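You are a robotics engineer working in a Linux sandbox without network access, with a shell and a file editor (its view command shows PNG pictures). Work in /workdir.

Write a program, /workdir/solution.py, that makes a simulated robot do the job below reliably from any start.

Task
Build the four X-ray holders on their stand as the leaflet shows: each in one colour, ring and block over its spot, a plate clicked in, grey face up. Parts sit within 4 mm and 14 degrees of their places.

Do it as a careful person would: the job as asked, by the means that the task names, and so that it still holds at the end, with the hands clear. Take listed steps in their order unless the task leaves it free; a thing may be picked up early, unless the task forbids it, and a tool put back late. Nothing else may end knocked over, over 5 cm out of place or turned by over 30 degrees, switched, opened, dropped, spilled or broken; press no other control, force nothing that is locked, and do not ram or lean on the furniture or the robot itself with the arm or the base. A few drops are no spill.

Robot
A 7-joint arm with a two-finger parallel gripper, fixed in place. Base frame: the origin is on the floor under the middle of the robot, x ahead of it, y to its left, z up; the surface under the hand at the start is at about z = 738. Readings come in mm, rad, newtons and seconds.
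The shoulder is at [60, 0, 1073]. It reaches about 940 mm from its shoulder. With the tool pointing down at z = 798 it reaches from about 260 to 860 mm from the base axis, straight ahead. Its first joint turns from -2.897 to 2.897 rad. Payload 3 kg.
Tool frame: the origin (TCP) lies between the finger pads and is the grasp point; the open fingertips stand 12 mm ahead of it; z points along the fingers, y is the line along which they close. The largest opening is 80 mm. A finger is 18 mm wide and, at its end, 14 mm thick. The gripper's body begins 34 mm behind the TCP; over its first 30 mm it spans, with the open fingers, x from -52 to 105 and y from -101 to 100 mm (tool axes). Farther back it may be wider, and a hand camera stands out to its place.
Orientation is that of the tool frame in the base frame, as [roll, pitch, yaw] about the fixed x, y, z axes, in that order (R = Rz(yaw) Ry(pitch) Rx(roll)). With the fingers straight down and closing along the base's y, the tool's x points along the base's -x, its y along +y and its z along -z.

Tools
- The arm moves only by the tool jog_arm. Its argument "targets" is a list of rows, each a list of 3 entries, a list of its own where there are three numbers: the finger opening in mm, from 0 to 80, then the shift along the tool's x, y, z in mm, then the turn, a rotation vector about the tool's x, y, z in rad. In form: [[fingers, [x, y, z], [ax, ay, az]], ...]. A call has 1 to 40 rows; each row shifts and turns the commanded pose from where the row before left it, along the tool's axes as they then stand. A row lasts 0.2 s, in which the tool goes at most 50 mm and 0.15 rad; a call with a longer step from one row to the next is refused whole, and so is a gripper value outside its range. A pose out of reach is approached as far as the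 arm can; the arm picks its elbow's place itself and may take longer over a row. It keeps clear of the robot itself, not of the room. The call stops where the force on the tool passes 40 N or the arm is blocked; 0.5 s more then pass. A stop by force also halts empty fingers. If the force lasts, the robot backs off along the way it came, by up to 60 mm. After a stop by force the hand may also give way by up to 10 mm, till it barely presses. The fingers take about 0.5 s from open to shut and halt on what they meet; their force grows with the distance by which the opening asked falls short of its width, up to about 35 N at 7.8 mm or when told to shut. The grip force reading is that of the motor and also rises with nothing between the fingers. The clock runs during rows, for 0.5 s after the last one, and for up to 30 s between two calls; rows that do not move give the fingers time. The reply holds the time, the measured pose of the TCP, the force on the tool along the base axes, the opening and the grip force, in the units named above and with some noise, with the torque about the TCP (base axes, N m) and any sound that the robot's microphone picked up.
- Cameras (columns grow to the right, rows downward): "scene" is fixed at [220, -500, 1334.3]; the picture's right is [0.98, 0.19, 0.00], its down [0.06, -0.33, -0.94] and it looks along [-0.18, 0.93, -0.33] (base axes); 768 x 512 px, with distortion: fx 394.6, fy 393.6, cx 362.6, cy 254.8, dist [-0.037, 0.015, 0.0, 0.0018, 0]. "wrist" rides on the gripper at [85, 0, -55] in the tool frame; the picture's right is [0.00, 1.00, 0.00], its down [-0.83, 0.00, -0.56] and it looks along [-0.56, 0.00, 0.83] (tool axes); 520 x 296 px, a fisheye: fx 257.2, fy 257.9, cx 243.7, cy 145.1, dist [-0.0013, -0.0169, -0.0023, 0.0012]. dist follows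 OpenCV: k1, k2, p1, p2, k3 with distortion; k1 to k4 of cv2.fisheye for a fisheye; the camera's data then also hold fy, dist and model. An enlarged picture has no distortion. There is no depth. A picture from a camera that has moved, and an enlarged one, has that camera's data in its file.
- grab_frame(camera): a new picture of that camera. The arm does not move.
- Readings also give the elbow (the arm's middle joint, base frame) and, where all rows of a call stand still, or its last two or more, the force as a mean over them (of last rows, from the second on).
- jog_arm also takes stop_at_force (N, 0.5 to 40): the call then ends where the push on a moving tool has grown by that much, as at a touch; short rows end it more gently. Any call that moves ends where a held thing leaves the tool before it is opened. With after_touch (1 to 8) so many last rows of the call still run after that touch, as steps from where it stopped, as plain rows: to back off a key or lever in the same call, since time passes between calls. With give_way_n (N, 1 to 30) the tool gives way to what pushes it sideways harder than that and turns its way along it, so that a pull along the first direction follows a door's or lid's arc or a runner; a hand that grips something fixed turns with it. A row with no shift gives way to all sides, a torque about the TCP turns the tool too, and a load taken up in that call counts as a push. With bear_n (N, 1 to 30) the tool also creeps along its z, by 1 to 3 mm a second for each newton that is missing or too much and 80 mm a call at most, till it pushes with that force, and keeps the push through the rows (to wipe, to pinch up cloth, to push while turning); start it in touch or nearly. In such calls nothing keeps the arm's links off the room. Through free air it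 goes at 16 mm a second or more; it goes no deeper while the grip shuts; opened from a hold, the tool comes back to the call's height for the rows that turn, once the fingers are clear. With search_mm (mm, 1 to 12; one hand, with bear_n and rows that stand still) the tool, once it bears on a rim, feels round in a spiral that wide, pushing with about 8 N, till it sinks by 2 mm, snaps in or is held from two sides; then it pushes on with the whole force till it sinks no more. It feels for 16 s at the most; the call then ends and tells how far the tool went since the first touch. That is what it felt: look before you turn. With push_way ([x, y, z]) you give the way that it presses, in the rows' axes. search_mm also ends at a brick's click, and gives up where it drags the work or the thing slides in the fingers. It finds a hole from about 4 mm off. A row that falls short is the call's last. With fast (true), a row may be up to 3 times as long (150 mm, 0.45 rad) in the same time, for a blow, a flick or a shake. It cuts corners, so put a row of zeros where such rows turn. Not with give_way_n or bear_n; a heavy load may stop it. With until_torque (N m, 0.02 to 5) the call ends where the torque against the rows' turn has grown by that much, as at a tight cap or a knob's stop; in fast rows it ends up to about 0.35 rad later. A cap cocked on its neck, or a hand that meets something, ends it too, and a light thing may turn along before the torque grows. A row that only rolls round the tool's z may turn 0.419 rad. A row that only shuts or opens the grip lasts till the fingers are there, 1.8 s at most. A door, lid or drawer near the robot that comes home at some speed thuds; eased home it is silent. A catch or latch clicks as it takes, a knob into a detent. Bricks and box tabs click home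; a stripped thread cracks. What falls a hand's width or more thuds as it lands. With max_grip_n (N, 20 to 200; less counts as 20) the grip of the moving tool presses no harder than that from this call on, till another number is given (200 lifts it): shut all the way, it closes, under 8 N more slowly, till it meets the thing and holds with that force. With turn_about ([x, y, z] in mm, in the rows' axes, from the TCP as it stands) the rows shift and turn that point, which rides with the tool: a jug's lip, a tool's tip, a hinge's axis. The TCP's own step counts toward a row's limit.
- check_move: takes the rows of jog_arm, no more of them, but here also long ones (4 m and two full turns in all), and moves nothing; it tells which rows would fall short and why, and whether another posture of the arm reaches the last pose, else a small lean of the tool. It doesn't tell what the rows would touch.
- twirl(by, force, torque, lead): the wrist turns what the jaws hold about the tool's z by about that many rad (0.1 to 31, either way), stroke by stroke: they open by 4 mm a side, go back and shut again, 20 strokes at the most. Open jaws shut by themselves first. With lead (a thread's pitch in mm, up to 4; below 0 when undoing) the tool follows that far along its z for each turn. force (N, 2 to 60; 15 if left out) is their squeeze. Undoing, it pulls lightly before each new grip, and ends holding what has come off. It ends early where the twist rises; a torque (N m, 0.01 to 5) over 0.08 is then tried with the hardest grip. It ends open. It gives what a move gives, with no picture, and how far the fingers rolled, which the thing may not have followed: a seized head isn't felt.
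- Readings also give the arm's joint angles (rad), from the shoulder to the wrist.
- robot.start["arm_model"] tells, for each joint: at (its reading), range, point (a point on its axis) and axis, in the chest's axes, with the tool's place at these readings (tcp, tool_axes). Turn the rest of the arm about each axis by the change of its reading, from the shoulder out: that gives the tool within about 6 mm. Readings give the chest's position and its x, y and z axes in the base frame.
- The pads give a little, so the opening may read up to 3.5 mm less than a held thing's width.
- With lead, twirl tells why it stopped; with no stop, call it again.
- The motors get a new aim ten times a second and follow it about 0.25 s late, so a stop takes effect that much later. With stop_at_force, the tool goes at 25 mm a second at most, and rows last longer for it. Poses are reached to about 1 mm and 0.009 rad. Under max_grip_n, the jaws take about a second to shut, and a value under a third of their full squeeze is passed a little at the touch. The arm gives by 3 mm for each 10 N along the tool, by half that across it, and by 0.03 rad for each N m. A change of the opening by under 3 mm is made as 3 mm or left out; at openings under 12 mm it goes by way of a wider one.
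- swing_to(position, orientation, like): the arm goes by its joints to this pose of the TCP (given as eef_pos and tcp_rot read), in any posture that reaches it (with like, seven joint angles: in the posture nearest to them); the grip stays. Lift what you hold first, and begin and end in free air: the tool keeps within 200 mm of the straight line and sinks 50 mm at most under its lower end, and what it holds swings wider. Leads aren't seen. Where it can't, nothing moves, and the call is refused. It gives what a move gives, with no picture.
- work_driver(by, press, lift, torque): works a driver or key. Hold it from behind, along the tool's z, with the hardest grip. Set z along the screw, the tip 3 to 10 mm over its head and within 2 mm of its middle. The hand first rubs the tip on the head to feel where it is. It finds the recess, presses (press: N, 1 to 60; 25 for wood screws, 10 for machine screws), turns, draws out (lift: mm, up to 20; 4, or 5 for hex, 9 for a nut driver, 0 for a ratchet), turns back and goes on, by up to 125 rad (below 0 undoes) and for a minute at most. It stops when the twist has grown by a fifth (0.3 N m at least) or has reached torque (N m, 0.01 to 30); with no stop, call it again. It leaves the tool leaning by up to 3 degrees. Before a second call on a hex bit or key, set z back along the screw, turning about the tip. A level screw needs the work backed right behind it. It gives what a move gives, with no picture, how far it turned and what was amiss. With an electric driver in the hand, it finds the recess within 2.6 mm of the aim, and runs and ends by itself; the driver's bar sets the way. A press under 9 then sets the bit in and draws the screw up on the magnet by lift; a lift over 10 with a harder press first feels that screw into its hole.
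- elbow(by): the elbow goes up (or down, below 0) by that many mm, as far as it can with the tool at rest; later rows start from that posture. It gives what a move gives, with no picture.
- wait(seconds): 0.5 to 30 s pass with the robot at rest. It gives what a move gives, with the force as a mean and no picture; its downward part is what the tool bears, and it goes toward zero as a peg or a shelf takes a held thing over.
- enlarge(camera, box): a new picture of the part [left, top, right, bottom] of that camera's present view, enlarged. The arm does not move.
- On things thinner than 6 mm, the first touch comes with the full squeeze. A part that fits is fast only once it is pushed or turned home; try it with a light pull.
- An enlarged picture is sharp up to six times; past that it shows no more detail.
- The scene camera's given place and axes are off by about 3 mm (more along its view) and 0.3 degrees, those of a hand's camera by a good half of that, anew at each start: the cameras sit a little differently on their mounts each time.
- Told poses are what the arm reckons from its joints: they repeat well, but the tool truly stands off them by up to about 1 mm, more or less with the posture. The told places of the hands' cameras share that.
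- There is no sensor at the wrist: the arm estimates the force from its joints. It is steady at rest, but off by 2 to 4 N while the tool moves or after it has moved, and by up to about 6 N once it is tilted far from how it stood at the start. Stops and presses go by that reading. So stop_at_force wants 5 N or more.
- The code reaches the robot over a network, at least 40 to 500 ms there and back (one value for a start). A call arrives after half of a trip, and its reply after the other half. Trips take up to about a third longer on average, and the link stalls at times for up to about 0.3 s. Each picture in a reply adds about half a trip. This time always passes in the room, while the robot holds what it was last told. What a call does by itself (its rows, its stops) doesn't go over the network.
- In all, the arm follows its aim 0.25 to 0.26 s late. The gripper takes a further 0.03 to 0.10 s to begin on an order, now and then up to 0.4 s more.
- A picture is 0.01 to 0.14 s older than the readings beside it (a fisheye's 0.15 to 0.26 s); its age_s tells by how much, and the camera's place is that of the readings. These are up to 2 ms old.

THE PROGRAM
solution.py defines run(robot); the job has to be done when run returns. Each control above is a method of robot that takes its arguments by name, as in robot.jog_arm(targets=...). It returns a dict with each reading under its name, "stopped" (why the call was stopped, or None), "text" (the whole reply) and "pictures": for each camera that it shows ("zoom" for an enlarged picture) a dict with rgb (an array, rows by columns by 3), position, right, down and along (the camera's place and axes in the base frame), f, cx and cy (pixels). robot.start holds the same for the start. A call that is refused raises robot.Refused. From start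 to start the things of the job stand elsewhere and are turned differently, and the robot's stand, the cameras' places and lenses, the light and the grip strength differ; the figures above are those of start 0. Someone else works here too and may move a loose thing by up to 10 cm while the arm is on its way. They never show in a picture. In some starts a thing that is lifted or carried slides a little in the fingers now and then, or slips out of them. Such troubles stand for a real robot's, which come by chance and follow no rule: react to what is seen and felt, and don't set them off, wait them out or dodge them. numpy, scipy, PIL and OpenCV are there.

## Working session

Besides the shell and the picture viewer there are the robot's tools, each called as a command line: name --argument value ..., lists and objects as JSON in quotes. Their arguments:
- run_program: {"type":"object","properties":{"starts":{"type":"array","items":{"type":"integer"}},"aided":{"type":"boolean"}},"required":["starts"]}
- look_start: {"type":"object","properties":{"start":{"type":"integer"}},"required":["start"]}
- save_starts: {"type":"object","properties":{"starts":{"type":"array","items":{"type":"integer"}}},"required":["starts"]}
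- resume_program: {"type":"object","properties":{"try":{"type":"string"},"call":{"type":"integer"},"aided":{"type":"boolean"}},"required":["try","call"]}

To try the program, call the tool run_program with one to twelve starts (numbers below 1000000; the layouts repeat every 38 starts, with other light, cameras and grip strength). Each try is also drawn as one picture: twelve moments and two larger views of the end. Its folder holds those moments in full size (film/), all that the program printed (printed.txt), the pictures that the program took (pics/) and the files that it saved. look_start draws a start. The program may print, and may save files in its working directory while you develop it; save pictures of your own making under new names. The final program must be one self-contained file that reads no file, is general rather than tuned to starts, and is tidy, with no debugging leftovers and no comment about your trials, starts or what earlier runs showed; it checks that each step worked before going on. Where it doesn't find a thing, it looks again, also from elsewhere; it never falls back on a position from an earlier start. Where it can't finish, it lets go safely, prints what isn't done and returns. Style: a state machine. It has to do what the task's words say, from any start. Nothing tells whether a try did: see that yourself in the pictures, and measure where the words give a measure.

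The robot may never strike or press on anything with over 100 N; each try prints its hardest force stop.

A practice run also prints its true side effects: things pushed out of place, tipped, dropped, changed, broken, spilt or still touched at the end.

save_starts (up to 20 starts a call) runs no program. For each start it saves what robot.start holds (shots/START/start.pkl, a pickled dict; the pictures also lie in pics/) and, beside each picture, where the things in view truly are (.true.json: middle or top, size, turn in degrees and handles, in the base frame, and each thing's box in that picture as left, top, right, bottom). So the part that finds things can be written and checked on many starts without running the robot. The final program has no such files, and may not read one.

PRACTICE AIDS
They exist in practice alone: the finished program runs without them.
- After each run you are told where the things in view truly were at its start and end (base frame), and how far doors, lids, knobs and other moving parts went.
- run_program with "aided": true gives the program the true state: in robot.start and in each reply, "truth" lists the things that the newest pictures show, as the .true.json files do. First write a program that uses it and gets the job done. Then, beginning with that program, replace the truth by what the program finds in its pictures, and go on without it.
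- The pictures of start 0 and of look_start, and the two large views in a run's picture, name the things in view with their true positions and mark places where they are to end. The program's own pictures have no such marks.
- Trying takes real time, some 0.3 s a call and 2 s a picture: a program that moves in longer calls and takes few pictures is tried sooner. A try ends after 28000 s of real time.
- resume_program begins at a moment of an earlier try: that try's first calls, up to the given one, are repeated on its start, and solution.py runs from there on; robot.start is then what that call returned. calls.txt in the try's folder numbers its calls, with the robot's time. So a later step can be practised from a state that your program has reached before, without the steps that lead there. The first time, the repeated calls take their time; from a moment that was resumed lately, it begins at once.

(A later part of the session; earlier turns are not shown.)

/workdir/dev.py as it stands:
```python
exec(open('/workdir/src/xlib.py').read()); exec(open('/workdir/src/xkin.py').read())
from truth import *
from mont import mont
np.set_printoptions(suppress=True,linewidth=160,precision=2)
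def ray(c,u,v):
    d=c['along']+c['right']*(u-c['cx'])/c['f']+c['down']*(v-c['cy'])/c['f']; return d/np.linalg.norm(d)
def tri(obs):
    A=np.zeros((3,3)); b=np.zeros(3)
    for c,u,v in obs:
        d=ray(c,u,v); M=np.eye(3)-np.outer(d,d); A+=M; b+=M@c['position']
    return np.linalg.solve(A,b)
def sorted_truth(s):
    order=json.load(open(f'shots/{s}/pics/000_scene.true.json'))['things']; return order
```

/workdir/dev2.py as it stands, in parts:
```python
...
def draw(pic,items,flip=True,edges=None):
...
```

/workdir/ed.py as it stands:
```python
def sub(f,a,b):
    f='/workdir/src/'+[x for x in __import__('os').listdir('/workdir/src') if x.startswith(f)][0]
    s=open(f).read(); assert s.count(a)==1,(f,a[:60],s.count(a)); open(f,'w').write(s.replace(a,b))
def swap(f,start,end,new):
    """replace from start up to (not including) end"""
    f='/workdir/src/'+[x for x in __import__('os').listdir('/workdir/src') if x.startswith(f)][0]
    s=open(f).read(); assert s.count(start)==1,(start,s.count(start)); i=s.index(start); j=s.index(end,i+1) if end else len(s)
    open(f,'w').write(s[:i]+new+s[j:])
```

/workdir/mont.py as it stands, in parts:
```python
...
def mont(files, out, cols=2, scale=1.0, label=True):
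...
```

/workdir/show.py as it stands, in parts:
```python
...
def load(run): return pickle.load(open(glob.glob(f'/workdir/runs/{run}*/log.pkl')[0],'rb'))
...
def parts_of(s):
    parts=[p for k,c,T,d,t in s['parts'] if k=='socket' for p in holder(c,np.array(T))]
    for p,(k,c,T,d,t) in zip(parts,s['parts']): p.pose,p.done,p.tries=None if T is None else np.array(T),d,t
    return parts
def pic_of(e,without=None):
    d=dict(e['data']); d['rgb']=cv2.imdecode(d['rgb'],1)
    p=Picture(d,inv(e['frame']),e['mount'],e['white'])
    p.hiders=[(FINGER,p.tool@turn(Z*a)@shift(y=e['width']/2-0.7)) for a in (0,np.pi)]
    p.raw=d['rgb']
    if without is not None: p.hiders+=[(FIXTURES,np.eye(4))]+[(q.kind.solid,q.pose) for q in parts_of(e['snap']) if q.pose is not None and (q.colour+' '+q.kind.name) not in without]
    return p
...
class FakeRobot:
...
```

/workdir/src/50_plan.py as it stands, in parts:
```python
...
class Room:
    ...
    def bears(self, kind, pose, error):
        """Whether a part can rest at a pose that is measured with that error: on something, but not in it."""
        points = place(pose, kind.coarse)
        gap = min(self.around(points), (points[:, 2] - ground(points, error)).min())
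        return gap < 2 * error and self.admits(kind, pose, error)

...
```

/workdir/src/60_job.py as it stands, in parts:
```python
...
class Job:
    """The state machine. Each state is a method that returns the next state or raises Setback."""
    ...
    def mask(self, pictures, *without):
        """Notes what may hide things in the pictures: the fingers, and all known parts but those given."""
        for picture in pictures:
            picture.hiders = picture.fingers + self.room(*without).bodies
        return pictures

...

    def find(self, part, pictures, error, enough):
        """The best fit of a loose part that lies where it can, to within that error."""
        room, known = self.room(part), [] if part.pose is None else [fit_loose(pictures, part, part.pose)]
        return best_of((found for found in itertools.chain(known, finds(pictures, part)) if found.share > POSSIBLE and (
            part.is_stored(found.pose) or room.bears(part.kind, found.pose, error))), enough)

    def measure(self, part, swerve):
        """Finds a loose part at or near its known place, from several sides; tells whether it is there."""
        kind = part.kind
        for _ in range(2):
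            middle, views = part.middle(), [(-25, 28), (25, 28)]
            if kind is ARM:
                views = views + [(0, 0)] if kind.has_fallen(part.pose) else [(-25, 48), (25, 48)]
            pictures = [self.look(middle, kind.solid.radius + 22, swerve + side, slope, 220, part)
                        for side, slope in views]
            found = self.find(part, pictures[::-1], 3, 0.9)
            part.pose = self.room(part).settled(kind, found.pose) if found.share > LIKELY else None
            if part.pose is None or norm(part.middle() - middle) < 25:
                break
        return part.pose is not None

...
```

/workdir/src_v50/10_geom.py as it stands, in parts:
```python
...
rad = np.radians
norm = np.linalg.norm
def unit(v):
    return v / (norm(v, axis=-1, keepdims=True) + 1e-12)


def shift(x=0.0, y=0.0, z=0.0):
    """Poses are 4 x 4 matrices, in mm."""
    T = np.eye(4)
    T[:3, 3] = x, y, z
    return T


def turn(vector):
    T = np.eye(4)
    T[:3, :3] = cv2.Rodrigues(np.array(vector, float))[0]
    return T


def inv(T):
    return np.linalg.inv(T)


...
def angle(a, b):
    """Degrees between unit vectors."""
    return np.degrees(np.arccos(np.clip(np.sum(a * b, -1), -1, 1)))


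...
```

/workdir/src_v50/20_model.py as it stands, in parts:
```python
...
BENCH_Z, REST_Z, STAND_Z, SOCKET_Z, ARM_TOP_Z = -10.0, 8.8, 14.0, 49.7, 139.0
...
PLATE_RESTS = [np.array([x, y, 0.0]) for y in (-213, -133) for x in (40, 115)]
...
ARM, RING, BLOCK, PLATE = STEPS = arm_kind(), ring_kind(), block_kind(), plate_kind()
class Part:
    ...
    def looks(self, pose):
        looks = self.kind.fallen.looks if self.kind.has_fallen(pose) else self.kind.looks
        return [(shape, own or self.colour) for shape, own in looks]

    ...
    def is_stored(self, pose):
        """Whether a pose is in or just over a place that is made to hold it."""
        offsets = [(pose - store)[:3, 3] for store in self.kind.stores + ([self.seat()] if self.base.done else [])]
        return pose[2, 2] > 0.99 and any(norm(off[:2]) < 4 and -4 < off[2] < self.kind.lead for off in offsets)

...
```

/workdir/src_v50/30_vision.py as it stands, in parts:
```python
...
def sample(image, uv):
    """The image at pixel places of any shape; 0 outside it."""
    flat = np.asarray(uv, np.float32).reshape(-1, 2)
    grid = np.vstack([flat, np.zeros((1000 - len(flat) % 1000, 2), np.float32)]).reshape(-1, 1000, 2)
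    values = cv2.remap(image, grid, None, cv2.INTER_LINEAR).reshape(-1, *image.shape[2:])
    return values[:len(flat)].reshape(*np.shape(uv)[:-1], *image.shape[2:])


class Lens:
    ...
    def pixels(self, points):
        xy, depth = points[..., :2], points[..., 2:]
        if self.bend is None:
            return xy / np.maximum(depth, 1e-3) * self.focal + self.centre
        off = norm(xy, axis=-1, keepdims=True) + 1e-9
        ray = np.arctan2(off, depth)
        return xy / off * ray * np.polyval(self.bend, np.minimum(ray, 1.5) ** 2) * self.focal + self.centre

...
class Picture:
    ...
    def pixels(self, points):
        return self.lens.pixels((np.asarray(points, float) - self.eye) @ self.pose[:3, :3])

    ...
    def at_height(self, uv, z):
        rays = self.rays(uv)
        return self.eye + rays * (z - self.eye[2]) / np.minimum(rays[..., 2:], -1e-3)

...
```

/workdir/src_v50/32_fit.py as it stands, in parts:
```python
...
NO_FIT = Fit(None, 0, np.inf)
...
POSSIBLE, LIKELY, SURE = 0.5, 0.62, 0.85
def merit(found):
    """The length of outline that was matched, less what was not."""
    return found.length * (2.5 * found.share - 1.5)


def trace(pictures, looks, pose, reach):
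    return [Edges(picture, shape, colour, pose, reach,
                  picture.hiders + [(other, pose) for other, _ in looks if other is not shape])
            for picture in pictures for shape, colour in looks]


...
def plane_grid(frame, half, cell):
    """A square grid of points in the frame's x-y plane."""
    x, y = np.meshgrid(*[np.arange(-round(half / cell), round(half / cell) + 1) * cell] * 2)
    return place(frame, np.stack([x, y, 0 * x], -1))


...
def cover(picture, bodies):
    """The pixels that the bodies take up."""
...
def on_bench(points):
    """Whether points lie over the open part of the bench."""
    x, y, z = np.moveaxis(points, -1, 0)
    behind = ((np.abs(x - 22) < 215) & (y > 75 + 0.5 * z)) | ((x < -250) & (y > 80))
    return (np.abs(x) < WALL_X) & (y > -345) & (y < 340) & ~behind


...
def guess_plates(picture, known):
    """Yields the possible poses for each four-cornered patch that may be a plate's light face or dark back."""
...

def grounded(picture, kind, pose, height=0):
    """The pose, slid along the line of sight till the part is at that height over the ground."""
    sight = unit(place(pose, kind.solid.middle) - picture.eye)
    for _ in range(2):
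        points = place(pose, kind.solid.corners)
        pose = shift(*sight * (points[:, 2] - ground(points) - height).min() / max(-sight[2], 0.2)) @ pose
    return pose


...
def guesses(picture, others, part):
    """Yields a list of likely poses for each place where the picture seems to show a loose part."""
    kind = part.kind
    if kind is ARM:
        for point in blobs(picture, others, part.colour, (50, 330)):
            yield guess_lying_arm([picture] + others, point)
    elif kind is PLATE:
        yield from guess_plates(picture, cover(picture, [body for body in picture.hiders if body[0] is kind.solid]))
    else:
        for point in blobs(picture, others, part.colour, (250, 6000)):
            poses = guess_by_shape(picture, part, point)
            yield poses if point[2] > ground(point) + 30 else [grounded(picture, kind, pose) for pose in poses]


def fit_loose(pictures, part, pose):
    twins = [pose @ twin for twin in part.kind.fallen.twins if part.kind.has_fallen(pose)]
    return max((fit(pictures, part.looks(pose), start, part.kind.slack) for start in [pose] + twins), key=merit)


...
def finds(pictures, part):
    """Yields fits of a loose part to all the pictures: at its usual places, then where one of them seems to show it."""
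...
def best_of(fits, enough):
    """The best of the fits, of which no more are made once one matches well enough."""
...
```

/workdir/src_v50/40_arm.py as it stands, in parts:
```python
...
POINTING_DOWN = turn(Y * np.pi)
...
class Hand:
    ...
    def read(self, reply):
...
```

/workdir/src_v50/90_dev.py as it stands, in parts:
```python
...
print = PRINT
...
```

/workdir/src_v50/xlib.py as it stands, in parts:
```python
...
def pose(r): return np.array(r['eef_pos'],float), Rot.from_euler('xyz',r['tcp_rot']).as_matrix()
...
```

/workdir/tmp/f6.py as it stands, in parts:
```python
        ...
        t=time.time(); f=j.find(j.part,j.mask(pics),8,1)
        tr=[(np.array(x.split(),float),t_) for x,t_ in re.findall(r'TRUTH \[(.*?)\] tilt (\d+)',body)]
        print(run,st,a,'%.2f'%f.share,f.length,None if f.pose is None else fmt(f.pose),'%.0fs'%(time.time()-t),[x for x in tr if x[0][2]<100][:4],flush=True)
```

View /workdir/tmp/a.png

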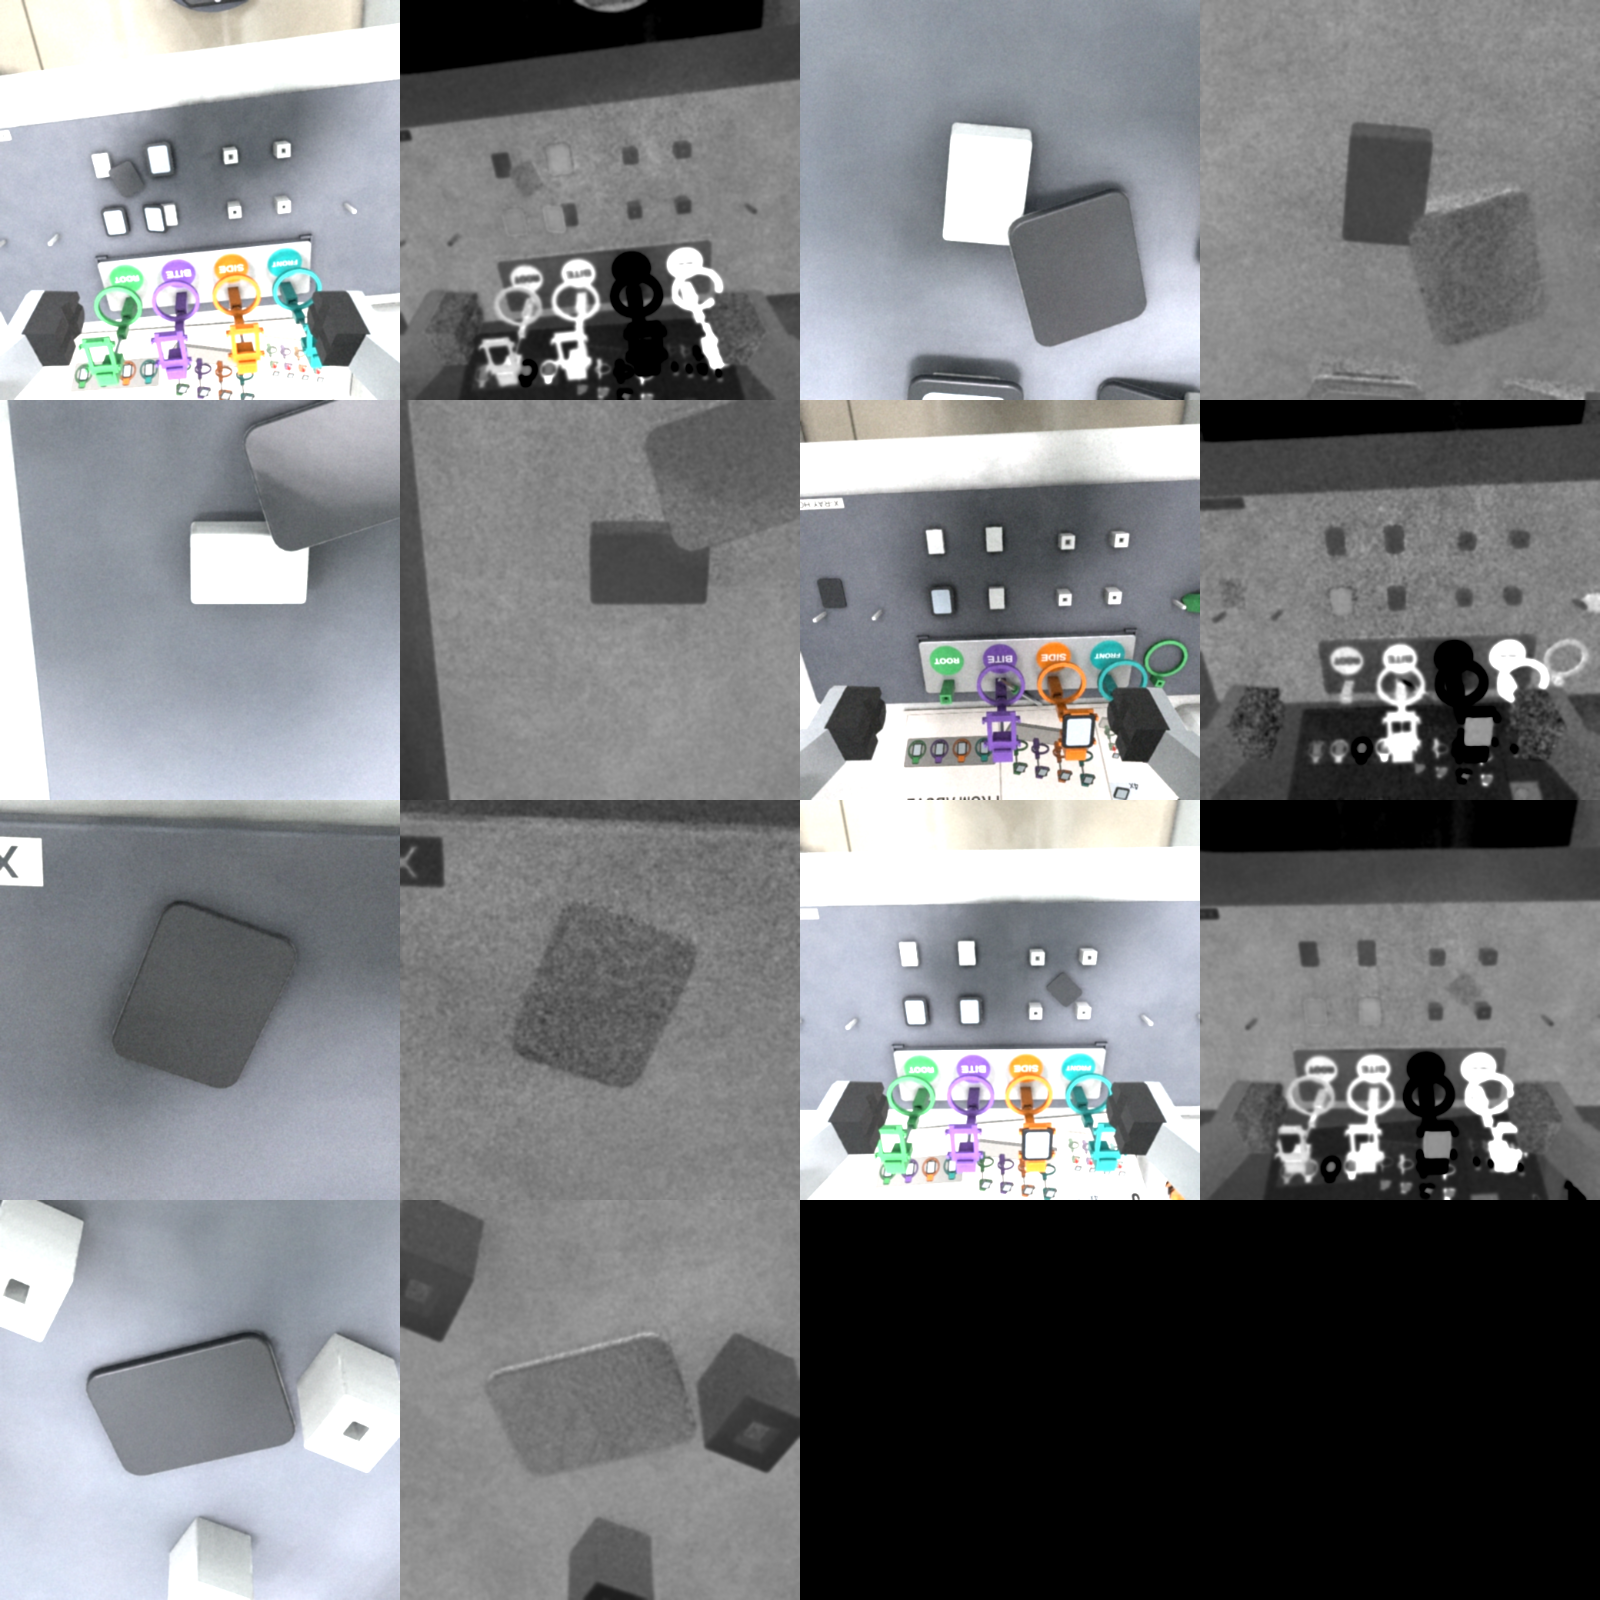

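```bash
cd /workdir && export OMP_NUM_THREADS=1 OPENBLAS_NUM_THREADS=1; cat > tmp/d.py <<'E'
from show import *
np.set_printoptions(precision=1,suppress=True,linewidth=200)
def guess_backs(picture, known):
    cell, half = 1.5, PLATE.solid.corners.max(0)
    grid = plane_grid(shift(*picture.at_height(picture.lens.size / 2, 5)), 300, cell)
    uv = picture.pixels(grid)
    light = np.log(sample(picture.rgb.mean(2), uv) + 10)
    free = cv2.erode(sample(np.float32(~known), uv), None, iterations=2)
    slopes = np.dstack([cv2.Sobel(light, -1, *way) / 8 * free for way in ((1, 0), (0, 1))])
    yaws, scores = rad(np.arange(0, 180, 10)), []
    for yaw in yaws:
        sides = []
        for k in range(4):
            axes = turn(Z * (yaw + k * np.pi / 2))[:3, :3]
            out, along, _ = np.moveaxis(plane_grid(np.eye(4), 28, cell) @ axes, -1, 0)
            side = (np.abs(out - half[k % 2]) < cell / 2) & (np.abs(along) < half[1 - k % 2] - 4)
            rise = cv2.dilate(np.clip(slopes @ np.float32(axes[:2, 0]) / 0.05, 0, 1), None)
            sides.append(cv2.filter2D(rise, -1, side / side.sum()))
        scores.append((np.mean(sides, 0) + np.min(sides, 0)) / 2)
    score = np.max(scores, 0) - cv2.blur(np.minimum(norm(slopes, axis=2) / 0.1, 1), (15, 15))
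    score *= cv2.blur(light, (9, 9)) < cv2.blur(light, (41, 41))
    rows, columns = np.nonzero((score > 0.3) & (score >= cv2.dilate(score, np.ones((21, 21)))))
    return sorted([(round(float(score[r, c]),2), grid[r, c][:2].round().tolist(), int(np.degrees(yaws[np.array(scores)[:, r, c].argmax()]))) for r, c in zip(rows, columns)])[::-1][:4]
def idx(L,a,b): return [i for i,e in enumerate(L) if a<e['n']<=b]
for run,sel in (('050_start155',[193,194,195,198,199,200,201,206]),('024_start4',(930,937)),('026_start10',(841,848))):
    L=load(run)['log']
    if isinstance(sel,tuple): 
        s=idx(L,*sel); far=[i for i,e in enumerate(L[:s[0]]) if e['state'] in('SURVEY','SEARCH') and inv(e['frame'])[2]@np.r_[e['data']['position'],1]>330]; sel=far[-3:]+s[:1]
    for i in sel:
        p=pic_of(L[i]); t=time.time(); g=guess_backs(p,cover(p,p.hiders)); print(run,i,g,'%.1f'%(time.time()-t))
E
./py tmp/d.py
```

```text
050_start155 193 [(0.58, [-112.0, 16.0], 170), (0.5, [-52.0, -16.0], 119), (0.42, [-117.0, -41.0], 70), (0.38, [-325.0, 164.0], 130)] 0.4
050_start155 194 [(0.89, [87.0, -191.0], 20), (0.45, [122.0, -44.0], 130), (0.37, [113.0, -94.0], 0), (0.35, [320.0, -110.0], 70)] 0.4
050_start155 195 [(0.65, [87.0, -192.0], 20), (0.53, [126.0, 20.0], 150), (0.49, [41.0, 20.0], 10), (0.49, [-124.0, 20.0], 0)] 0.4
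050_start155 198 [] 0.4
050_start155 199 [(0.89, [88.0, -191.0], 20)] 0.4
050_start155 200 [] 0.4
050_start155 201 [(0.9, [88.0, -191.0], 20)] 0.4
050_start155 206 [(0.34, [126.0, -249.0], 10)] 0.4
024_start4 125 [(0.56, [-470.0, 247.0], 150), (0.5, [-228.0, 21.0], 29), (0.47, [-30.0, 15.0], 160), (0.45, [-39.0, -17.0], 29)] 0.4
024_start4 155 [(0.54, [-26.0, 27.0], 140), (0.4, [-113.0, -349.0], 59), (0.4, [-209.0, -253.0], 0), (0.39, [-223.0, 21.0], 20)] 0.4
024_start4 205 [(0.83, [266.0, -151.0], 0), (0.46, [119.0, -17.0], 40), (0.46, [28.0, -94.0], 10), (0.45, [97.0, 37.0], 90)] 0.4
024_start4 210 [(0.87, [188.0, -235.0], 160)] 0.4
026_start10 187 [(0.86, [-92.0, -159.0], 40), (0.52, [-113.0, 15.0], 170), (0.5, [-118.0, -42.0], 70), (0.39, [-55.0, -16.0], 119)] 0.4
026_start10 188 [(0.51, [113.0, 14.0], 0), (0.46, [120.0, -46.0], 119), (0.43, [56.0, -16.0], 50), (0.35, [321.0, 23.0], 50)] 0.4
026_start10 189 [(0.91, [-89.0, -160.0], 40), (0.59, [127.0, 21.0], 150), (0.51, [-125.0, 18.0], 20), (0.49, [-38.0, 21.0], 160)] 0.4
026_start10 192 [(0.89, [-91.0, -161.0], 40)] 0.4
```

```bash
cd /workdir && export OMP_NUM_THREADS=1 OPENBLAS_NUM_THREADS=1; cat > tmp/e.py <<'E'
from ed import *
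sub('32','''def grounded(picture, kind, pose, height=0):''','''def guess_plate_backs(picture, known):
    """Yields a pose for each plate that seems to lie back up, which on the dark mat may show by its rim alone."""
    cell, half, yaws = 1.5, PLATE.solid.corners.max(0), rad(np.arange(0, 180, 10))
    grid = plane_grid(shift(*picture.at_height(picture.lens.size / 2, 5)), 300, cell)
    light = np.log(sample(picture.rgb.mean(2), picture.pixels(grid)) + 10)
    free = cv2.erode(sample(np.float32(~known), picture.pixels(grid)), None, iterations=2)
    slopes = np.dstack([2.5 * cv2.Sobel(light, -1, *way) * free for way in ((1, 0), (0, 1))])

    def side_score(yaw, k):
        axes = turn(Z * (yaw + k * np.pi / 2))[:3, :3]
        out, along, _ = np.moveaxis(plane_grid(np.eye(4), 28, cell) @ axes, -1, 0)
        side = (np.abs(out - half[k % 2]) < cell / 2) & (np.abs(along) < half[1 - k % 2] - 4)
        return cv2.filter2D(cv2.dilate(np.clip(slopes @ np.float32(axes[:2, 0]), 0, 1), None), -1, side / side.sum())

    sides = np.array([[side_score(yaw, k) for k in range(4)] for yaw in yaws])
    scores = (sides.mean(1) + sides.min(1)) / 2
    score = scores.max(0) - cv2.blur(np.minimum(norm(slopes, axis=2) / 2, 1), (15, 15))
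    score *= on_bench(grid) & (cv2.blur(light, (9, 9)) < cv2.blur(light, (41, 41)))
    for row, column in np.argwhere((score > 0.55) & (score >= cv2.dilate(score, np.ones((21, 21))))):
        yield shift(*grid[row, column]) @ turn(Z * yaws[scores[:, row, column].argmax()]) @ POINTING_DOWN


def is_bare_rest(pictures, found):
    """Whether a plate was fitted to an empty rest, which looks like its face: in line with it, but not lying on it."""
    middle, level = found.pose[:3, 3], abs(found.pose[2, 2]) > 0.98
    if merit(found) > 200 or level and abs(middle[2] - PLATE.stores[0][2, 3]) < 4:
        return False
    return any(norm(np.cross(unit(middle - picture.eye), rest + REST_Z / 2 * Z - picture.eye)) < 8
               for picture in pictures for rest in PLATE_RESTS)


def grounded(picture, kind, pose, height=0):''')
sub('32','''        yield from guess_plates(picture, cover(picture, [body for body in picture.hiders if body[0] is kind.solid]))
''','''        known = cover(picture, [body for body in picture.hiders if body[0] is kind.solid])
        yield from guess_plates(picture, known)
        yield from ([pose] for pose in guess_plate_backs(picture, known))
''')
swap('60','''    def find(self, part, pictures, error, enough):''','''    def measure(self, part, swerve):''','''    def find(self, part, pictures, error, enough):
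        """The best fit of a loose part that lies where it can, to within that error."""
        def is_possible(found):
            if found.share <= POSSIBLE or part.kind is PLATE and is_bare_rest(pictures, found):
                return False
            return part.is_stored(found.pose) or room.bears(part.kind, found.pose, error)

        room, known = self.room(part), [] if part.pose is None else [fit_loose(pictures, part, part.pose)]
        return best_of(filter(is_possible, itertools.chain(known, finds(pictures, part))), enough)

''')
E
cat ed.py; ./py tmp/e.py; sed -n 68,90p src/60_job.py; cat dev2.py | head -20
```

```text
def sub(f,a,b):
    f='/workdir/src/'+[x for x in __import__('os').listdir('/workdir/src') if x.startswith(f)][0]
    s=open(f).read(); assert s.count(a)==1,(f,a[:60],s.count(a)); open(f,'w').write(s.replace(a,b))
def swap(f,start,end,new):
    """replace from start up to (not including) end"""
    f='/workdir/src/'+[x for x in __import__('os').listdir('/workdir/src') if x.startswith(f)][0]
    s=open(f).read(); assert s.count(start)==1,(start,s.count(start)); i=s.index(start); j=s.index(end,i+1) if end else len(s)
    open(f,'w').write(s[:i]+new+s[j:])

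    def find(self, part, pictures, error, enough):
        """The best fit of a loose part that lies where it can, to within that error."""
        def is_possible(found):
            if found.share <= POSSIBLE or part.kind is PLATE and is_bare_rest(pictures, found):
                return False
            return part.is_stored(found.pose) or room.bears(part.kind, found.pose, error)

        room, known = self.room(part), [] if part.pose is None else [fit_loose(pictures, part, part.pose)]
        return best_of(filter(is_possible, itertools.chain(known, finds(pictures, part))), enough)

    def measure(self, part, swerve):
        """Finds a loose part at or near its known place, from several sides; tells whether it is there."""
        kind = part.kind
        for _ in range(2):
            middle, views = part.middle(), [(-25, 28), (25, 28)]
            if kind is ARM:
                views = views + [(0, 0)] if kind.has_fallen(part.pose) else [(-25, 48), (25, 48)]
            pictures = [self.look(middle, kind.solid.radius + 22, swerve + side, slope, 220, part)
                        for side, slope in views]
            found = self.find(part, pictures[::-1], 3, 0.9)
            part.pose = self.room(part).settled(kind, found.pose) if found.share > LIKELY else None
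            if part.pose is None or norm(part.middle() - middle) < 25:
import dev, pickle, json, time
from dev import matframe, sorted_truth, start, truth, mont
import glob
for f in sorted(glob.glob('/workdir/src/[0-7][0-9]_*.py')): exec(compile(open(f).read(),f,'exec'))
def draw(pic,items,flip=True,edges=None):
    im=np.clip(pic.rgb[:,:,::-1],0,255).astype(np.uint8).copy()
    for shape,pose in items:
        p,_=shape.outline(place(inv(pose),pic.eye)); w=place(pose,p)
        for u in pic.pixels(w[~hidden(pic.hiders,pic.eye,w)]): 
            if np.abs(u).max()<5000: cv2.circle(im,tuple((u*16).astype(int)),16,(0,255,255),-1,cv2.LINE_AA,4)
    for e in edges or []:
        for u,f in zip(e.uv,e.found):
            if f: cv2.circle(im,tuple((u*16).astype(int)),12,(0,0,255),-1,cv2.LINE_AA,4)
    return im[::-1,::-1].copy() if flip else im
def bundle(P,free,bodies,reaches=(4,3,2,1.5,1,.7,.5,.4),mount=lambda P:nudge([P[k] for k in ('mx','my','mz','ma','mb','mc')]),prior={}):
    """bodies: (shapefn,posefn,colour,pics)"""
    from scipy.optimize import least_squares
    for reach in reaches:
        E=[]
        for sf,pf,col,pics in bodies:
```

```bash
cd /workdir && export OMP_NUM_THREADS=1 OPENBLAS_NUM_THREADS=1; cat > tmp/ev.py <<'E'
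from show import *
import re
np.set_printoptions(precision=0,suppress=True,linewidth=200)
for run in sys.argv[2:]:
    txt=open(f'runs/{run}/detail.txt').read()
    ms=list(re.finditer(r"^(%s) the (\w+) holder's (plate) calls (\d+)-(\d+).*\n((?:    .*\n)*)"%sys.argv[1],txt,re.M))
    if not ms: continue
    L=load(run)['log']
    for m in ms:
        st,c,k,a,b,body=m.groups(); idx=[i for i,e in enumerate(L) if int(a)<e['n']<=int(b)]
        idx=idx[:3] if st=='SURVEY' else idx[-2:][::-1]
        if not idx: continue
        tr=[(np.array(x.split(),float),int(t)) for x,t in re.findall(r'TRUTH \[(.*?)\] tilt (\d+)',body)]
        j=Job(FakeRobot()); j.parts=parts_of(L[idx[0]]['snap']); pics=[pic_of(L[i]) for i in idx]
        for p in pics: p.fingers=p.hiders
        todo=[p for p in j.parts if p.kind is PLATE and not p.done and (st=='SURVEY' or p.colour==c)]
        for p in todo: p.pose=None
        out=[]; t0=time.time()
        for p in todo:
            f=j.find(p,j.mask(pics),8 if st=='SURVEY' else 3,1); p.pose=f.pose
            out.append('-' if f.pose is None else 'S' if p.is_stored(f.pose) and f.share>.8 else '%s t%.0f %.2f n%d'%(f.pose[:3,3],angle(f.pose[:3,2],Z),f.share,f.length))
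        print(run,a,' | '.join(out),' TRUE',' '.join('%s t%d'%t for t in tr if t[0][2]<100),'%.0fs'%(time.time()-t0),flush=True)
E
R=$(ls -d runs/0{24,26,29,3,4,50}*/detail.txt | cut -d/ -f2); (./py tmp/ev.py SURVEY $R > tmp/ev1.txt 2>&1 &) ; timeout 560 ./py tmp/ev.py LOCATE $R > tmp/ev2.txt 2>&1; grep -v "^[^ ]* [0-9]* S  " tmp/ev2.txt | cut -c1-200; wc -l tmp/ev2.txt; cut -c1-300 tmp/ev1.txt
```

```text
024_start4 901 [  38. -135.    7.] t4 0.56 n266  TRUE [ 268. -147.    1.] t180 [ 116. -134.   10.] t0 2s
024_start4 930 [ 189. -232.    1.] t178 0.87 n416  TRUE [ 190. -232.    1.] t180 2s
024_start4 949 [ 113. -215.    8.] t3 0.56 n308  TRUE  2s
024_start4 963 [ 117. -215.    8.] t5 0.51 n214  TRUE  2s
024_start4 974 [ 113. -215.    8.] t5 0.58 n273  TRUE [ 171. -231.    1.] t180 [ 116. -134.   10.] t0 2s
024_start4 1072 [ 152. -233.    2.] t0 1.00 n308  TRUE [ 152. -234.    1.] t0 2s
024_start4 1091 [ 152. -233.    2.] t0 1.00 n308  TRUE [ 152. -234.    1.] t0 2s
024_start4 1103 [ 151. -233.    2.] t0 1.00 n308  TRUE [ 152. -234.    1.] t0 2s
024_start5 1127 [  94. -136.    7.] t19 1.00 n308  TRUE [  96. -136.    5.] t19 3s
024_start5 1135 [  94. -136.    7.] t19 1.00 n308  TRUE [  96. -136.    5.] t19 3s
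024_start5 1143 [  95. -136.    7.] t18 1.00 n308  TRUE [  96. -136.    5.] t19 3s
024_start5 1151 [  94. -136.    6.] t19 1.00 n308  TRUE [  96. -136.    5.] t19 3s
024_start5 1159 [  94. -136.    7.] t19 1.00 n308  TRUE [  96. -136.    5.] t19 3s
026_start10 841 [ -91. -159.    2.] t177 0.90 n416  TRUE [ -90. -159.    1.] t180 1s
026_start10 863 [-190. -224.    2.] t0 1.00 n308  TRUE [-190. -224.    1.] t0 2s
026_start11 1143 [  89. -129.    7.] t13 0.90 n308  TRUE [  89. -129.    6.] t14 2s
026_start11 1151 [  90. -129.    7.] t14 1.00 n308  TRUE [  89. -129.    6.] t14 2s
026_start11 1159 [  89. -129.    8.] t10 1.00 n308  TRUE [  89. -129.    6.] t14 2s
026_start11 1172 [  85. -129.    6.] t12 1.00 n308  TRUE [  85. -129.    6.] t12 3s
026_start11 1181 [  85. -129.    6.] t12 1.00 n308  TRUE [  85. -129.    6.] t12 3s
026_start11 1189 [  85. -129.    6.] t12 1.00 n308  TRUE [  85. -129.    6.] t12 3s
026_start11 1197 [  85. -129.    6.] t12 1.00 n308  TRUE [  85. -129.    6.] t12 3s
026_start11 1205 [  85. -129.    6.] t13 1.00 n308  TRUE [  85. -129.    6.] t12 3s
029_start52 1094 [-166. -237.    1.] t1 1.00 n308  TRUE [-165. -236.    4.] t0 2s
029_start52 1262 [72. 50. 11.] t110 1.00 n73  TRUE  2s
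029_start52 1300 [ 37. -55. 153.] t8 1.00 n308  TRUE  2s
029_start52 1321 [ 170. -230.    1.] t1 1.00 n308  TRUE [ 172. -230.    4.] t0 2s
029_start54 667 [ 112. -136.   10.] t0 1.00 n308  TRUE [ 112. -136.   12.] t0 2s
029_start54 738 [ 114. -123.   11.] t0 0.72 n308  TRUE [ 113. -121.   12.] t0 2s
029_start57 923 [  44. -218.   10.] t0 1.00 n308  TRUE [  43. -218.   10.] t0 2s
029_start57 961 [   3. -183.    2.] t1 1.00 n308  TRUE [   3. -184.    1.] t0 2s
029_start57 1050 -  TRUE [  39. -129.   10.] t0 [  26. -163.    8.] t18 2s
029_start57 1071 [  40. -216.   11.] t0 0.66 n137  TRUE [  26. -163.    8.] t18 1s
029_start57 1108 [  39. -128.   10.] t0 1.00 n308  TRUE [  39. -129.   10.] t0 2s
030_start52 748 [ 114. -212.   11.] t0 0.80 n308  TRUE [ 116. -212.   11.] t0 2s
040_start22 875 [ 170. -230.    1.] t0 1.00 n308  TRUE [ 170. -230.    1.] t0 2s
041_start59 894 [ 116. -216.    8.] t0 0.71 n101  TRUE  2s
041_start59 905 [ 116. -216.    9.] t1 0.70 n96  TRUE  2s
041_start59 916 -  TRUE [  34. -123.    9.] t0 2s
041_start59 943 [  34. -122.   10.] t0 1.00 n308  TRUE [  34. -123.    9.] t0 2s
041_start59 980 [ 160. -195.    2.] t0 1.00 n308  TRUE [ 160. -195.   -0.] t0 2s
050_start152 939 [ -71. -108.    1.] t0 1.00 n279  TRUE [ -71. -108.    1.] t0 2s
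050_start152 951 [-71. -99.   2.] t0 1.00 n296  TRUE [-71. -98.   1.] t0 2s
050_start152 964 [-84. -98.   1.] t0 1.00 n308  TRUE [-85. -99.   1.] t0 2s
050_start152 973 [-84. -99.   2.] t0 1.00 n308  TRUE [-85. -99.   1.] t0 2s
050_start152 981 [-85. -98.   1.] t0 1.00 n308  TRUE [-85. -99.   1.] t0 2s
050_start152 989 [-85. -99.   1.] t0 1.00 n308  TRUE [-85. -99.   1.] t0 2s
050_start152 997 [-85. -99.   1.] t0 1.00 n306  TRUE [-85. -99.   1.] t0 2s
050_start155 925 [  88. -190.    1.] t177 0.62 n290  TRUE  1s
050_start155 936 -  TRUE  2s
050_start155 947 [ 112. -215.    9.] t4 0.53 n308  TRUE [  61. -130.    7.] t20 [  40. -213.   11.] t0 [ 116. -133.   11.] t0 [  88. -190.    7.] t166 1s
050_start155 1007 [  -3. -143.    1.] t0 1.00 n308  TRUE [  -3. -143.    2.] t0 2s
050_start155 1029 [-170. -230.    1.] t0 1.00 n308  TRUE [-170. -230.    2.] t0 2s
050_start155 1098 -  TRUE  1s
050_start155 1109 [  88. -190.    1.] t177 0.64 n288  TRUE  2s
050_start155 1120 [  39. -216.    9.] t0 0.65 n92  TRUE  2s
050_start155 1170 [  89. -154.    5.] t10 1.00 n308  TRUE [  90. -153.    6.] t10 2s
050_start155 1192 [  61. -132.    7.] t19 1.00 n308  TRUE [  61. -133.    7.] t19 3s
050_start155 1206 [  60. -143.    6.] t19 1.00 n308  TRUE [  61. -143.    7.] t19 3s
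050_start155 1220 [  56. -148.    7.] t24 1.00 n308  TRUE [  56. -148.    8.] t24 3s
050_start155 1232 [  62. -152.    6.] t18 1.00 n308  TRUE [  62. -152.    7.] t18 2s
050_start155 1244 [ 170. -230.    1.] t0 1.00 n308  TRUE [ 170. -230.    2.] t0 2s
050_start155 1472 [  50. -174.    1.] t0 1.00 n308  TRUE [  51. -174.    2.] t0 2s
050_start155 1608 [-170. -230.    1.] t0 1.00 n308  TRUE [-170. -230.    2.] t0 2s
050_start155 1648 -  TRUE [ -17. -103.   42.] t90 [  84. -208.    2.] t180 2s
050_start155 1675 [  84. -208.   -0.] t179 0.81 n363  TRUE  2s
050_start155 1687 [  84. -208.    1.] t179 0.84 n359  TRUE  2s
050_start155 1699 [  84. -208.    0.] t179 0.90 n376  TRUE  2s
050_start155 1710 -  TRUE [ -17. -103.   42.] t90 [  84. -208.    2.] t180 2s
050_start155 1737 [  84. -208.    1.] t179 0.80 n363  TRUE  2s
050_start156 678 [ 104. -182.    7.] t14 1.00 n308  TRUE [ 103. -182.    6.] t14 2s
050_start156 782 [ 116. -122.   10.] t0 1.00 n308  TRUE [ 115. -122.   10.] t0 2s
050_start156 819 [ 28. -90.  10.] t21 1.00 n308  TRUE [ 26. -89.   9.] t21 2s
287 tmp/ev2.txt
026_start10 826 S | S | [ -91. -160.    3.] t179 0.86 n416  TRUE [ -90. -159.    1.] t180 19s
026_start12 814 S | S | S | S  TRUE [ 114. -212.   10.] t0 19s
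026_start12 948 S  TRUE [  40. -132.   10.] t0 6s
026_start12 975 S  TRUE [  40. -134.   10.] t0 6s
029_start52 1211 S | [ 40. -43. 142.] t8 1.00 n28  TRUE  13s
029_start52 1279 [ 41. -33. 133.] t9 1.00 n29  TRUE  6s
029_start54 685 S | S | [ 114. -123.   11.] t1 1.00 n308  TRUE [ 113. -121.   12.] t0 14s
029_start57 902 [   4. -184.    1.] t0 1.00 n462 | [  43. -218.   10.] t1 1.00 n354 | S | S  TRUE [   3. -184.    1.] t0 21s
029_start57 1017 [  26. -163.    9.] t17 1.00 n397 | [  39. -129.   11.] t1 1.00 n255  TRUE  12s
029_start57 1056 [  26. -163.    9.] t16 1.00 n395 | [  39. -129.   11.] t1 1.00 n255  TRUE [  39. -129.   10.] t0 11s
032_start91 563 S | S | S | S  TRUE [ 114. -214.   10.] t0 20s
041_start59 873 [  34. -122.    9.] t1 1.00 n353  TRUE  7s
041_start59 922 [  34. -122.   10.] t2 1.00 n308  TRUE [  34. -123.    9.] t0 6s
041_start59 965 [ 161. -195.    1.] t0 1.00 n308  TRUE [ 160. -195.   -0.] t0 7s
042_start118 769 S  TRUE [ 116. -133.   10.] t0 6s
050_start152 824 S | S | S  TRUE [  41. -214.   10.] t0 16s
050_start152 851 S | S | [ -71. -108.    1.] t1 0.99 n293  TRUE [ -71. -108.    1.] t0 16s
050_start154 1103 S | S  TRUE [ 114. -133.   11.] t0 10s
050_start155 904 S | S | [  60. -130.    7.] t18 1.00 n308 | [  89. -192.    6.] t180 0.55 n369  TRUE [  61. -130.    7.] t20 22s
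050_start155 953 S | S | [  60. -130.    7.] t19 1.00 n308 | [  89. -192.    6.] t180 0.51 n368  TRUE [  61. -130.    7.] t20 20s
050_start155 986 [  -3. -143.    2.] t1 1.00 n454 | S | [  60. -130.    7.] t18 1.00 n308 | [  89. -192.    6.] t180 0.54 n369  TRUE [  -3. -143.    2.] t0 25s
050_start155 1083 S | [  60. -130.    7.] t19 1.00 n308 | [  89. -192.    6.] t180 0.54 n369  TRUE  17s
050_start155 1149 [  89. -154.    6.] t11 1.00 n308 | [  89. -193.   10.] t180 0.61 n392 | [  42. -132.    8.] t1 0.51 n308  TRUE [  90. -153.    6.] t10 16s
050_start155 1450 [  50. -174.    2.] t0 1.00 n308 | [39. -6. 39.] t105 0.57 n184 | -  TRUE  21s
050_start155 1654 - | -  TRUE  12s
050_start155 1716 - | -  TRUE  13s
050_start156 635 S | S | S | [ 104. -182.    6.] t13 1.00 n308  TRUE [ 103. -182.    6.] t14 24s
050_start156 669 S | S | [ 104. -182.    6.] t13 1.00 n308 | -  TRUE  21s
050_start156 696 [ 28. -89.   9.] t20 0.96 n367 | S | S | [-117.  -36.  151.] t87 0.98 n84  TRUE [ 26. -89.   9.] t21 24s
050_start156 729 [ 28. -89.   9.] t18 0.99 n358 | S | [ 116. -122.   10.] t0 1.00 n308 | [-122.  -26.  142.] t87 0.96 n79  TRUE [ 115. -122.   10.] t0 23s
```

```bash
cd /workdir && export OMP_NUM_THREADS=1 OPENBLAS_NUM_THREADS=1; cat > tmp/d2.py <<'E'
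from show import *
import dev2
np.set_printoptions(precision=1,suppress=True,linewidth=200)
L=load('050_start155')['log']
def idx(a,n): return [i for i,e in enumerate(L) if a<e['n']][:n]
ims=[]
for ii,c in ((idx(904,3),(88,-190)),([199,198],(88,-190)),([201,200],(88,-190)),(idx(1654,3),(84,-208)),(idx(1675,2),(84,-208))):
    j=Job(FakeRobot()); j.parts=parts_of(L[ii[0]]['snap']); pics=[pic_of(L[i]) for i in ii]
    for p in pics: p.fingers=p.hiders
    for p in j.parts:
        if p.kind is PLATE and not p.done: p.pose=None; part=p
    j.mask(pics); best=NO_FIT
    for p in pics:
        for g in guess_plate_backs(p,np.zeros(p.rgb.shape[:2],bool)):
            if norm(g[:2,3]-c)<20:
                for lean in (0*X,X,-X,Y,-Y):
                    s=g@turn(lean*0.25); f1=fit_loose([p],part,s); f=fit_loose(pics,part,f1.pose); best=max(best,f,key=merit)
                    print(ii,pics.index(p),lean,'%.2f'%f1.share,f1.pose[:3,3],'%.0f'%angle(f1.pose[:3,2],Z),'-> %.2f n%d'%(f.share,f.length),f.pose[:3,3],'%.0f'%angle(f.pose[:3,2],Z))
    if best.pose is not None:
        for p in pics[-2:]:
            e=trace([p],part.looks(best.pose),best.pose,1.5); im=draw(p,[(part.looks(best.pose)[0][0],best.pose)],False,e)
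            u=p.pixels(best.pose[:3,3]); r=int(norm(p.pixels(best.pose[:3,3]+40*X)-u)); ims.append(cv2.resize(cv2.convertScaleAbs(cv2.getRectSubPix(im,(2*r,2*r),tuple(map(float,u))),alpha=2),(380,380)))
mont(ims,'tmp/a.png',4,1)
E
./py tmp/d2.py
```

```text
[193, 194, 195] 1 [0. 0. 0.] 0.91 [  89.1 -191.5    5. ] 180 -> 0.55 n369 [  89.4 -191.7    5.6] 180
[193, 194, 195] 1 [1. 0. 0.] 0.79 [  88.6 -189.7    5.4] 166 -> 0.49 n416 [  89.1 -189.6    7. ] 166
[193, 194, 195] 1 [-1. -0. -0.] 0.87 [  89.3 -191.8    4.9] 166 -> 0.48 n367 [  89.4 -192.1    5.1] 166
[193, 194, 195] 1 [0. 1. 0.] 0.84 [  89.3 -191.9    4.9] 166 -> 0.42 n363 [  89.5 -192.1    5.3] 166
[193, 194, 195] 1 [-0. -1. -0.] 0.67 [  87.8 -191.3    5.1] 166 -> 0.45 n390 [  88.2 -191.5    6.1] 166
[193, 194, 195] 2 [0. 0. 0.] 0.35 [  85.1 -191.5    4.5] 180 -> 0.53 n370 [  89.  -191.5    5. ] 180
[193, 194, 195] 2 [1. 0. 0.] 0.15 [  87.1 -192.     5. ] 166 -> 0.49 n413 [  88.9 -189.7    6.4] 166
[193, 194, 195] 2 [-1. -0. -0.] 0.39 [  84.9 -191.     4.7] 166 -> 0.50 n369 [  88.7 -191.7    3.5] 166
[193, 194, 195] 2 [0. 1. 0.] 0.25 [  84.6 -191.9    4.4] 166 -> 0.42 n364 [  88.9 -191.8    3.7] 166
[193, 194, 195] 2 [-0. -1. -0.] 0.40 [  86.4 -193.4    4.4] 166 -> 0.44 n390 [  88.  -191.5    5.6] 166
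[199, 198] 0 [0. 0. 0.] 0.82 [  88.1 -191.     1.8] 179 -> 0.56 n301 [  87.7 -190.     1.3] 176
[199, 198] 0 [1. 0. 0.] 0.62 [  87.7 -189.9    2.6] 169 -> 0.73 n329 [  88.1 -190.7    5.4] 171
[199, 198] 0 [-1. -0. -0.] 0.75 [  87.7 -190.     2.2] 167 -> 0.65 n304 [  87.3 -188.9    0.5] 167
[199, 198] 0 [0. 1. 0.] 0.69 [  88.7 -192.6    5.4] 166 -> 0.42 n303 [  88.7 -192.4    9. ] 168
[199, 198] 0 [-0. -1. -0.] 0.92 [  87.8 -191.     3.6] 165 -> 0.74 n320 [  87.9 -191.4    4.4] 165
[201, 200] 0 [0. 0. 0.] 0.80 [  88.  -190.9    1.9] 180 -> 0.62 n290 [  87.7 -189.9    0.9] 177
[201, 200] 0 [1. 0. 0.] 0.63 [  87.7 -189.9    2.7] 169 -> 0.76 n314 [  88.  -190.6    5.6] 171
[201, 200] 0 [-1. -0. -0.] 0.77 [  87.5 -189.7    2.2] 168 -> 0.66 n291 [  87.3 -189.     1. ] 168
[201, 200] 0 [0. 1. 0.] 0.65 [  88.8 -192.9    5.4] 166 -> 0.51 n290 [  89.3 -194.     9.4] 168
[201, 200] 0 [-0. -1. -0.] 0.87 [  87.7 -190.7    3.8] 166 -> 0.76 n311 [  87.9 -191.4    5.2] 165
[360, 361, 362] 1 [0. 0. 0.] 0.13 [  84.8 -208.7    5.1] 180 -> 0.20 n378 [  85.7 -209.4    4.9] 180
[360, 361, 362] 1 [1. 0. 0.] 0.16 [  84.3 -208.8    5.1] 166 -> 0.25 n404 [  85.  -210.3    4.6] 166
[360, 361, 362] 1 [-1. -0. -0.] 0.21 [  85.1 -208.1    5.1] 166 -> 0.26 n397 [  85.3 -208.5    4.8] 166
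[360, 361, 362] 1 [0. 1. 0.] 0.21 [  84.9 -208.2    5.1] 166 -> 0.31 n416 [  83.8 -208.9    5. ] 166
[360, 361, 362] 1 [-0. -1. -0.] 0.11 [  84.8 -208.4    5. ] 166 -> 0.25 n400 [  86.6 -208.5    5.5] 166
[360, 361, 362] 2 [0. 0. 0.] 0.54 [  82.5 -209.1    4.7] 180 -> 0.38 n411 [  83.4 -210.     4.6] 180
[360, 361, 362] 2 [1. 0. 0.] 0.44 [  83.5 -207.3    5.2] 166 -> 0.31 n416 [  83.5 -207.2    5.6] 166
[360, 361, 362] 2 [-1. -0. -0.] 0.61 [  82.3 -208.9    4.6] 166 -> 0.42 n403 [  82.8 -210.3    4.5] 166
[360, 361, 362] 2 [0. 1. 0.] 0.38 [  82.4 -208.9    4.6] 166 -> 0.31 n404 [  82.3 -209.3    4.5] 166
[360, 361, 362] 2 [-0. -1. -0.] 0.59 [  82.6 -209.     4.8] 166 -> 0.38 n416 [  82.9 -210.2    4.8] 166
[367, 368] 1 [0. 0. 0.] 0.90 [  84.4 -208.6    1.4] 179 -> 0.81 n363 [  84.1 -207.9   -0. ] 179
[367, 368] 1 [1. 0. 0.] 0.84 [  86.  -211.7    7.7] 175 -> 0.83 n362 [  84.1 -208.     0.3] 179
[367, 368] 1 [-1. -0. -0.] 0.52 [  85.7 -212.2    3. ] 166 -> 0.83 n363 [  84.1 -207.8   -0.2] 179
[367, 368] 1 [0. 1. 0.] 0.61 [  84.8 -209.2    3.1] 167 -> 0.77 n358 [  84.  -207.7   -0.4] 177
[367, 368] 1 [-0. -1. -0.] 0.55 [  84.6 -210.     4.5] 166 -> 0.74 n367 [  84.  -208.1    0.3] 173
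```

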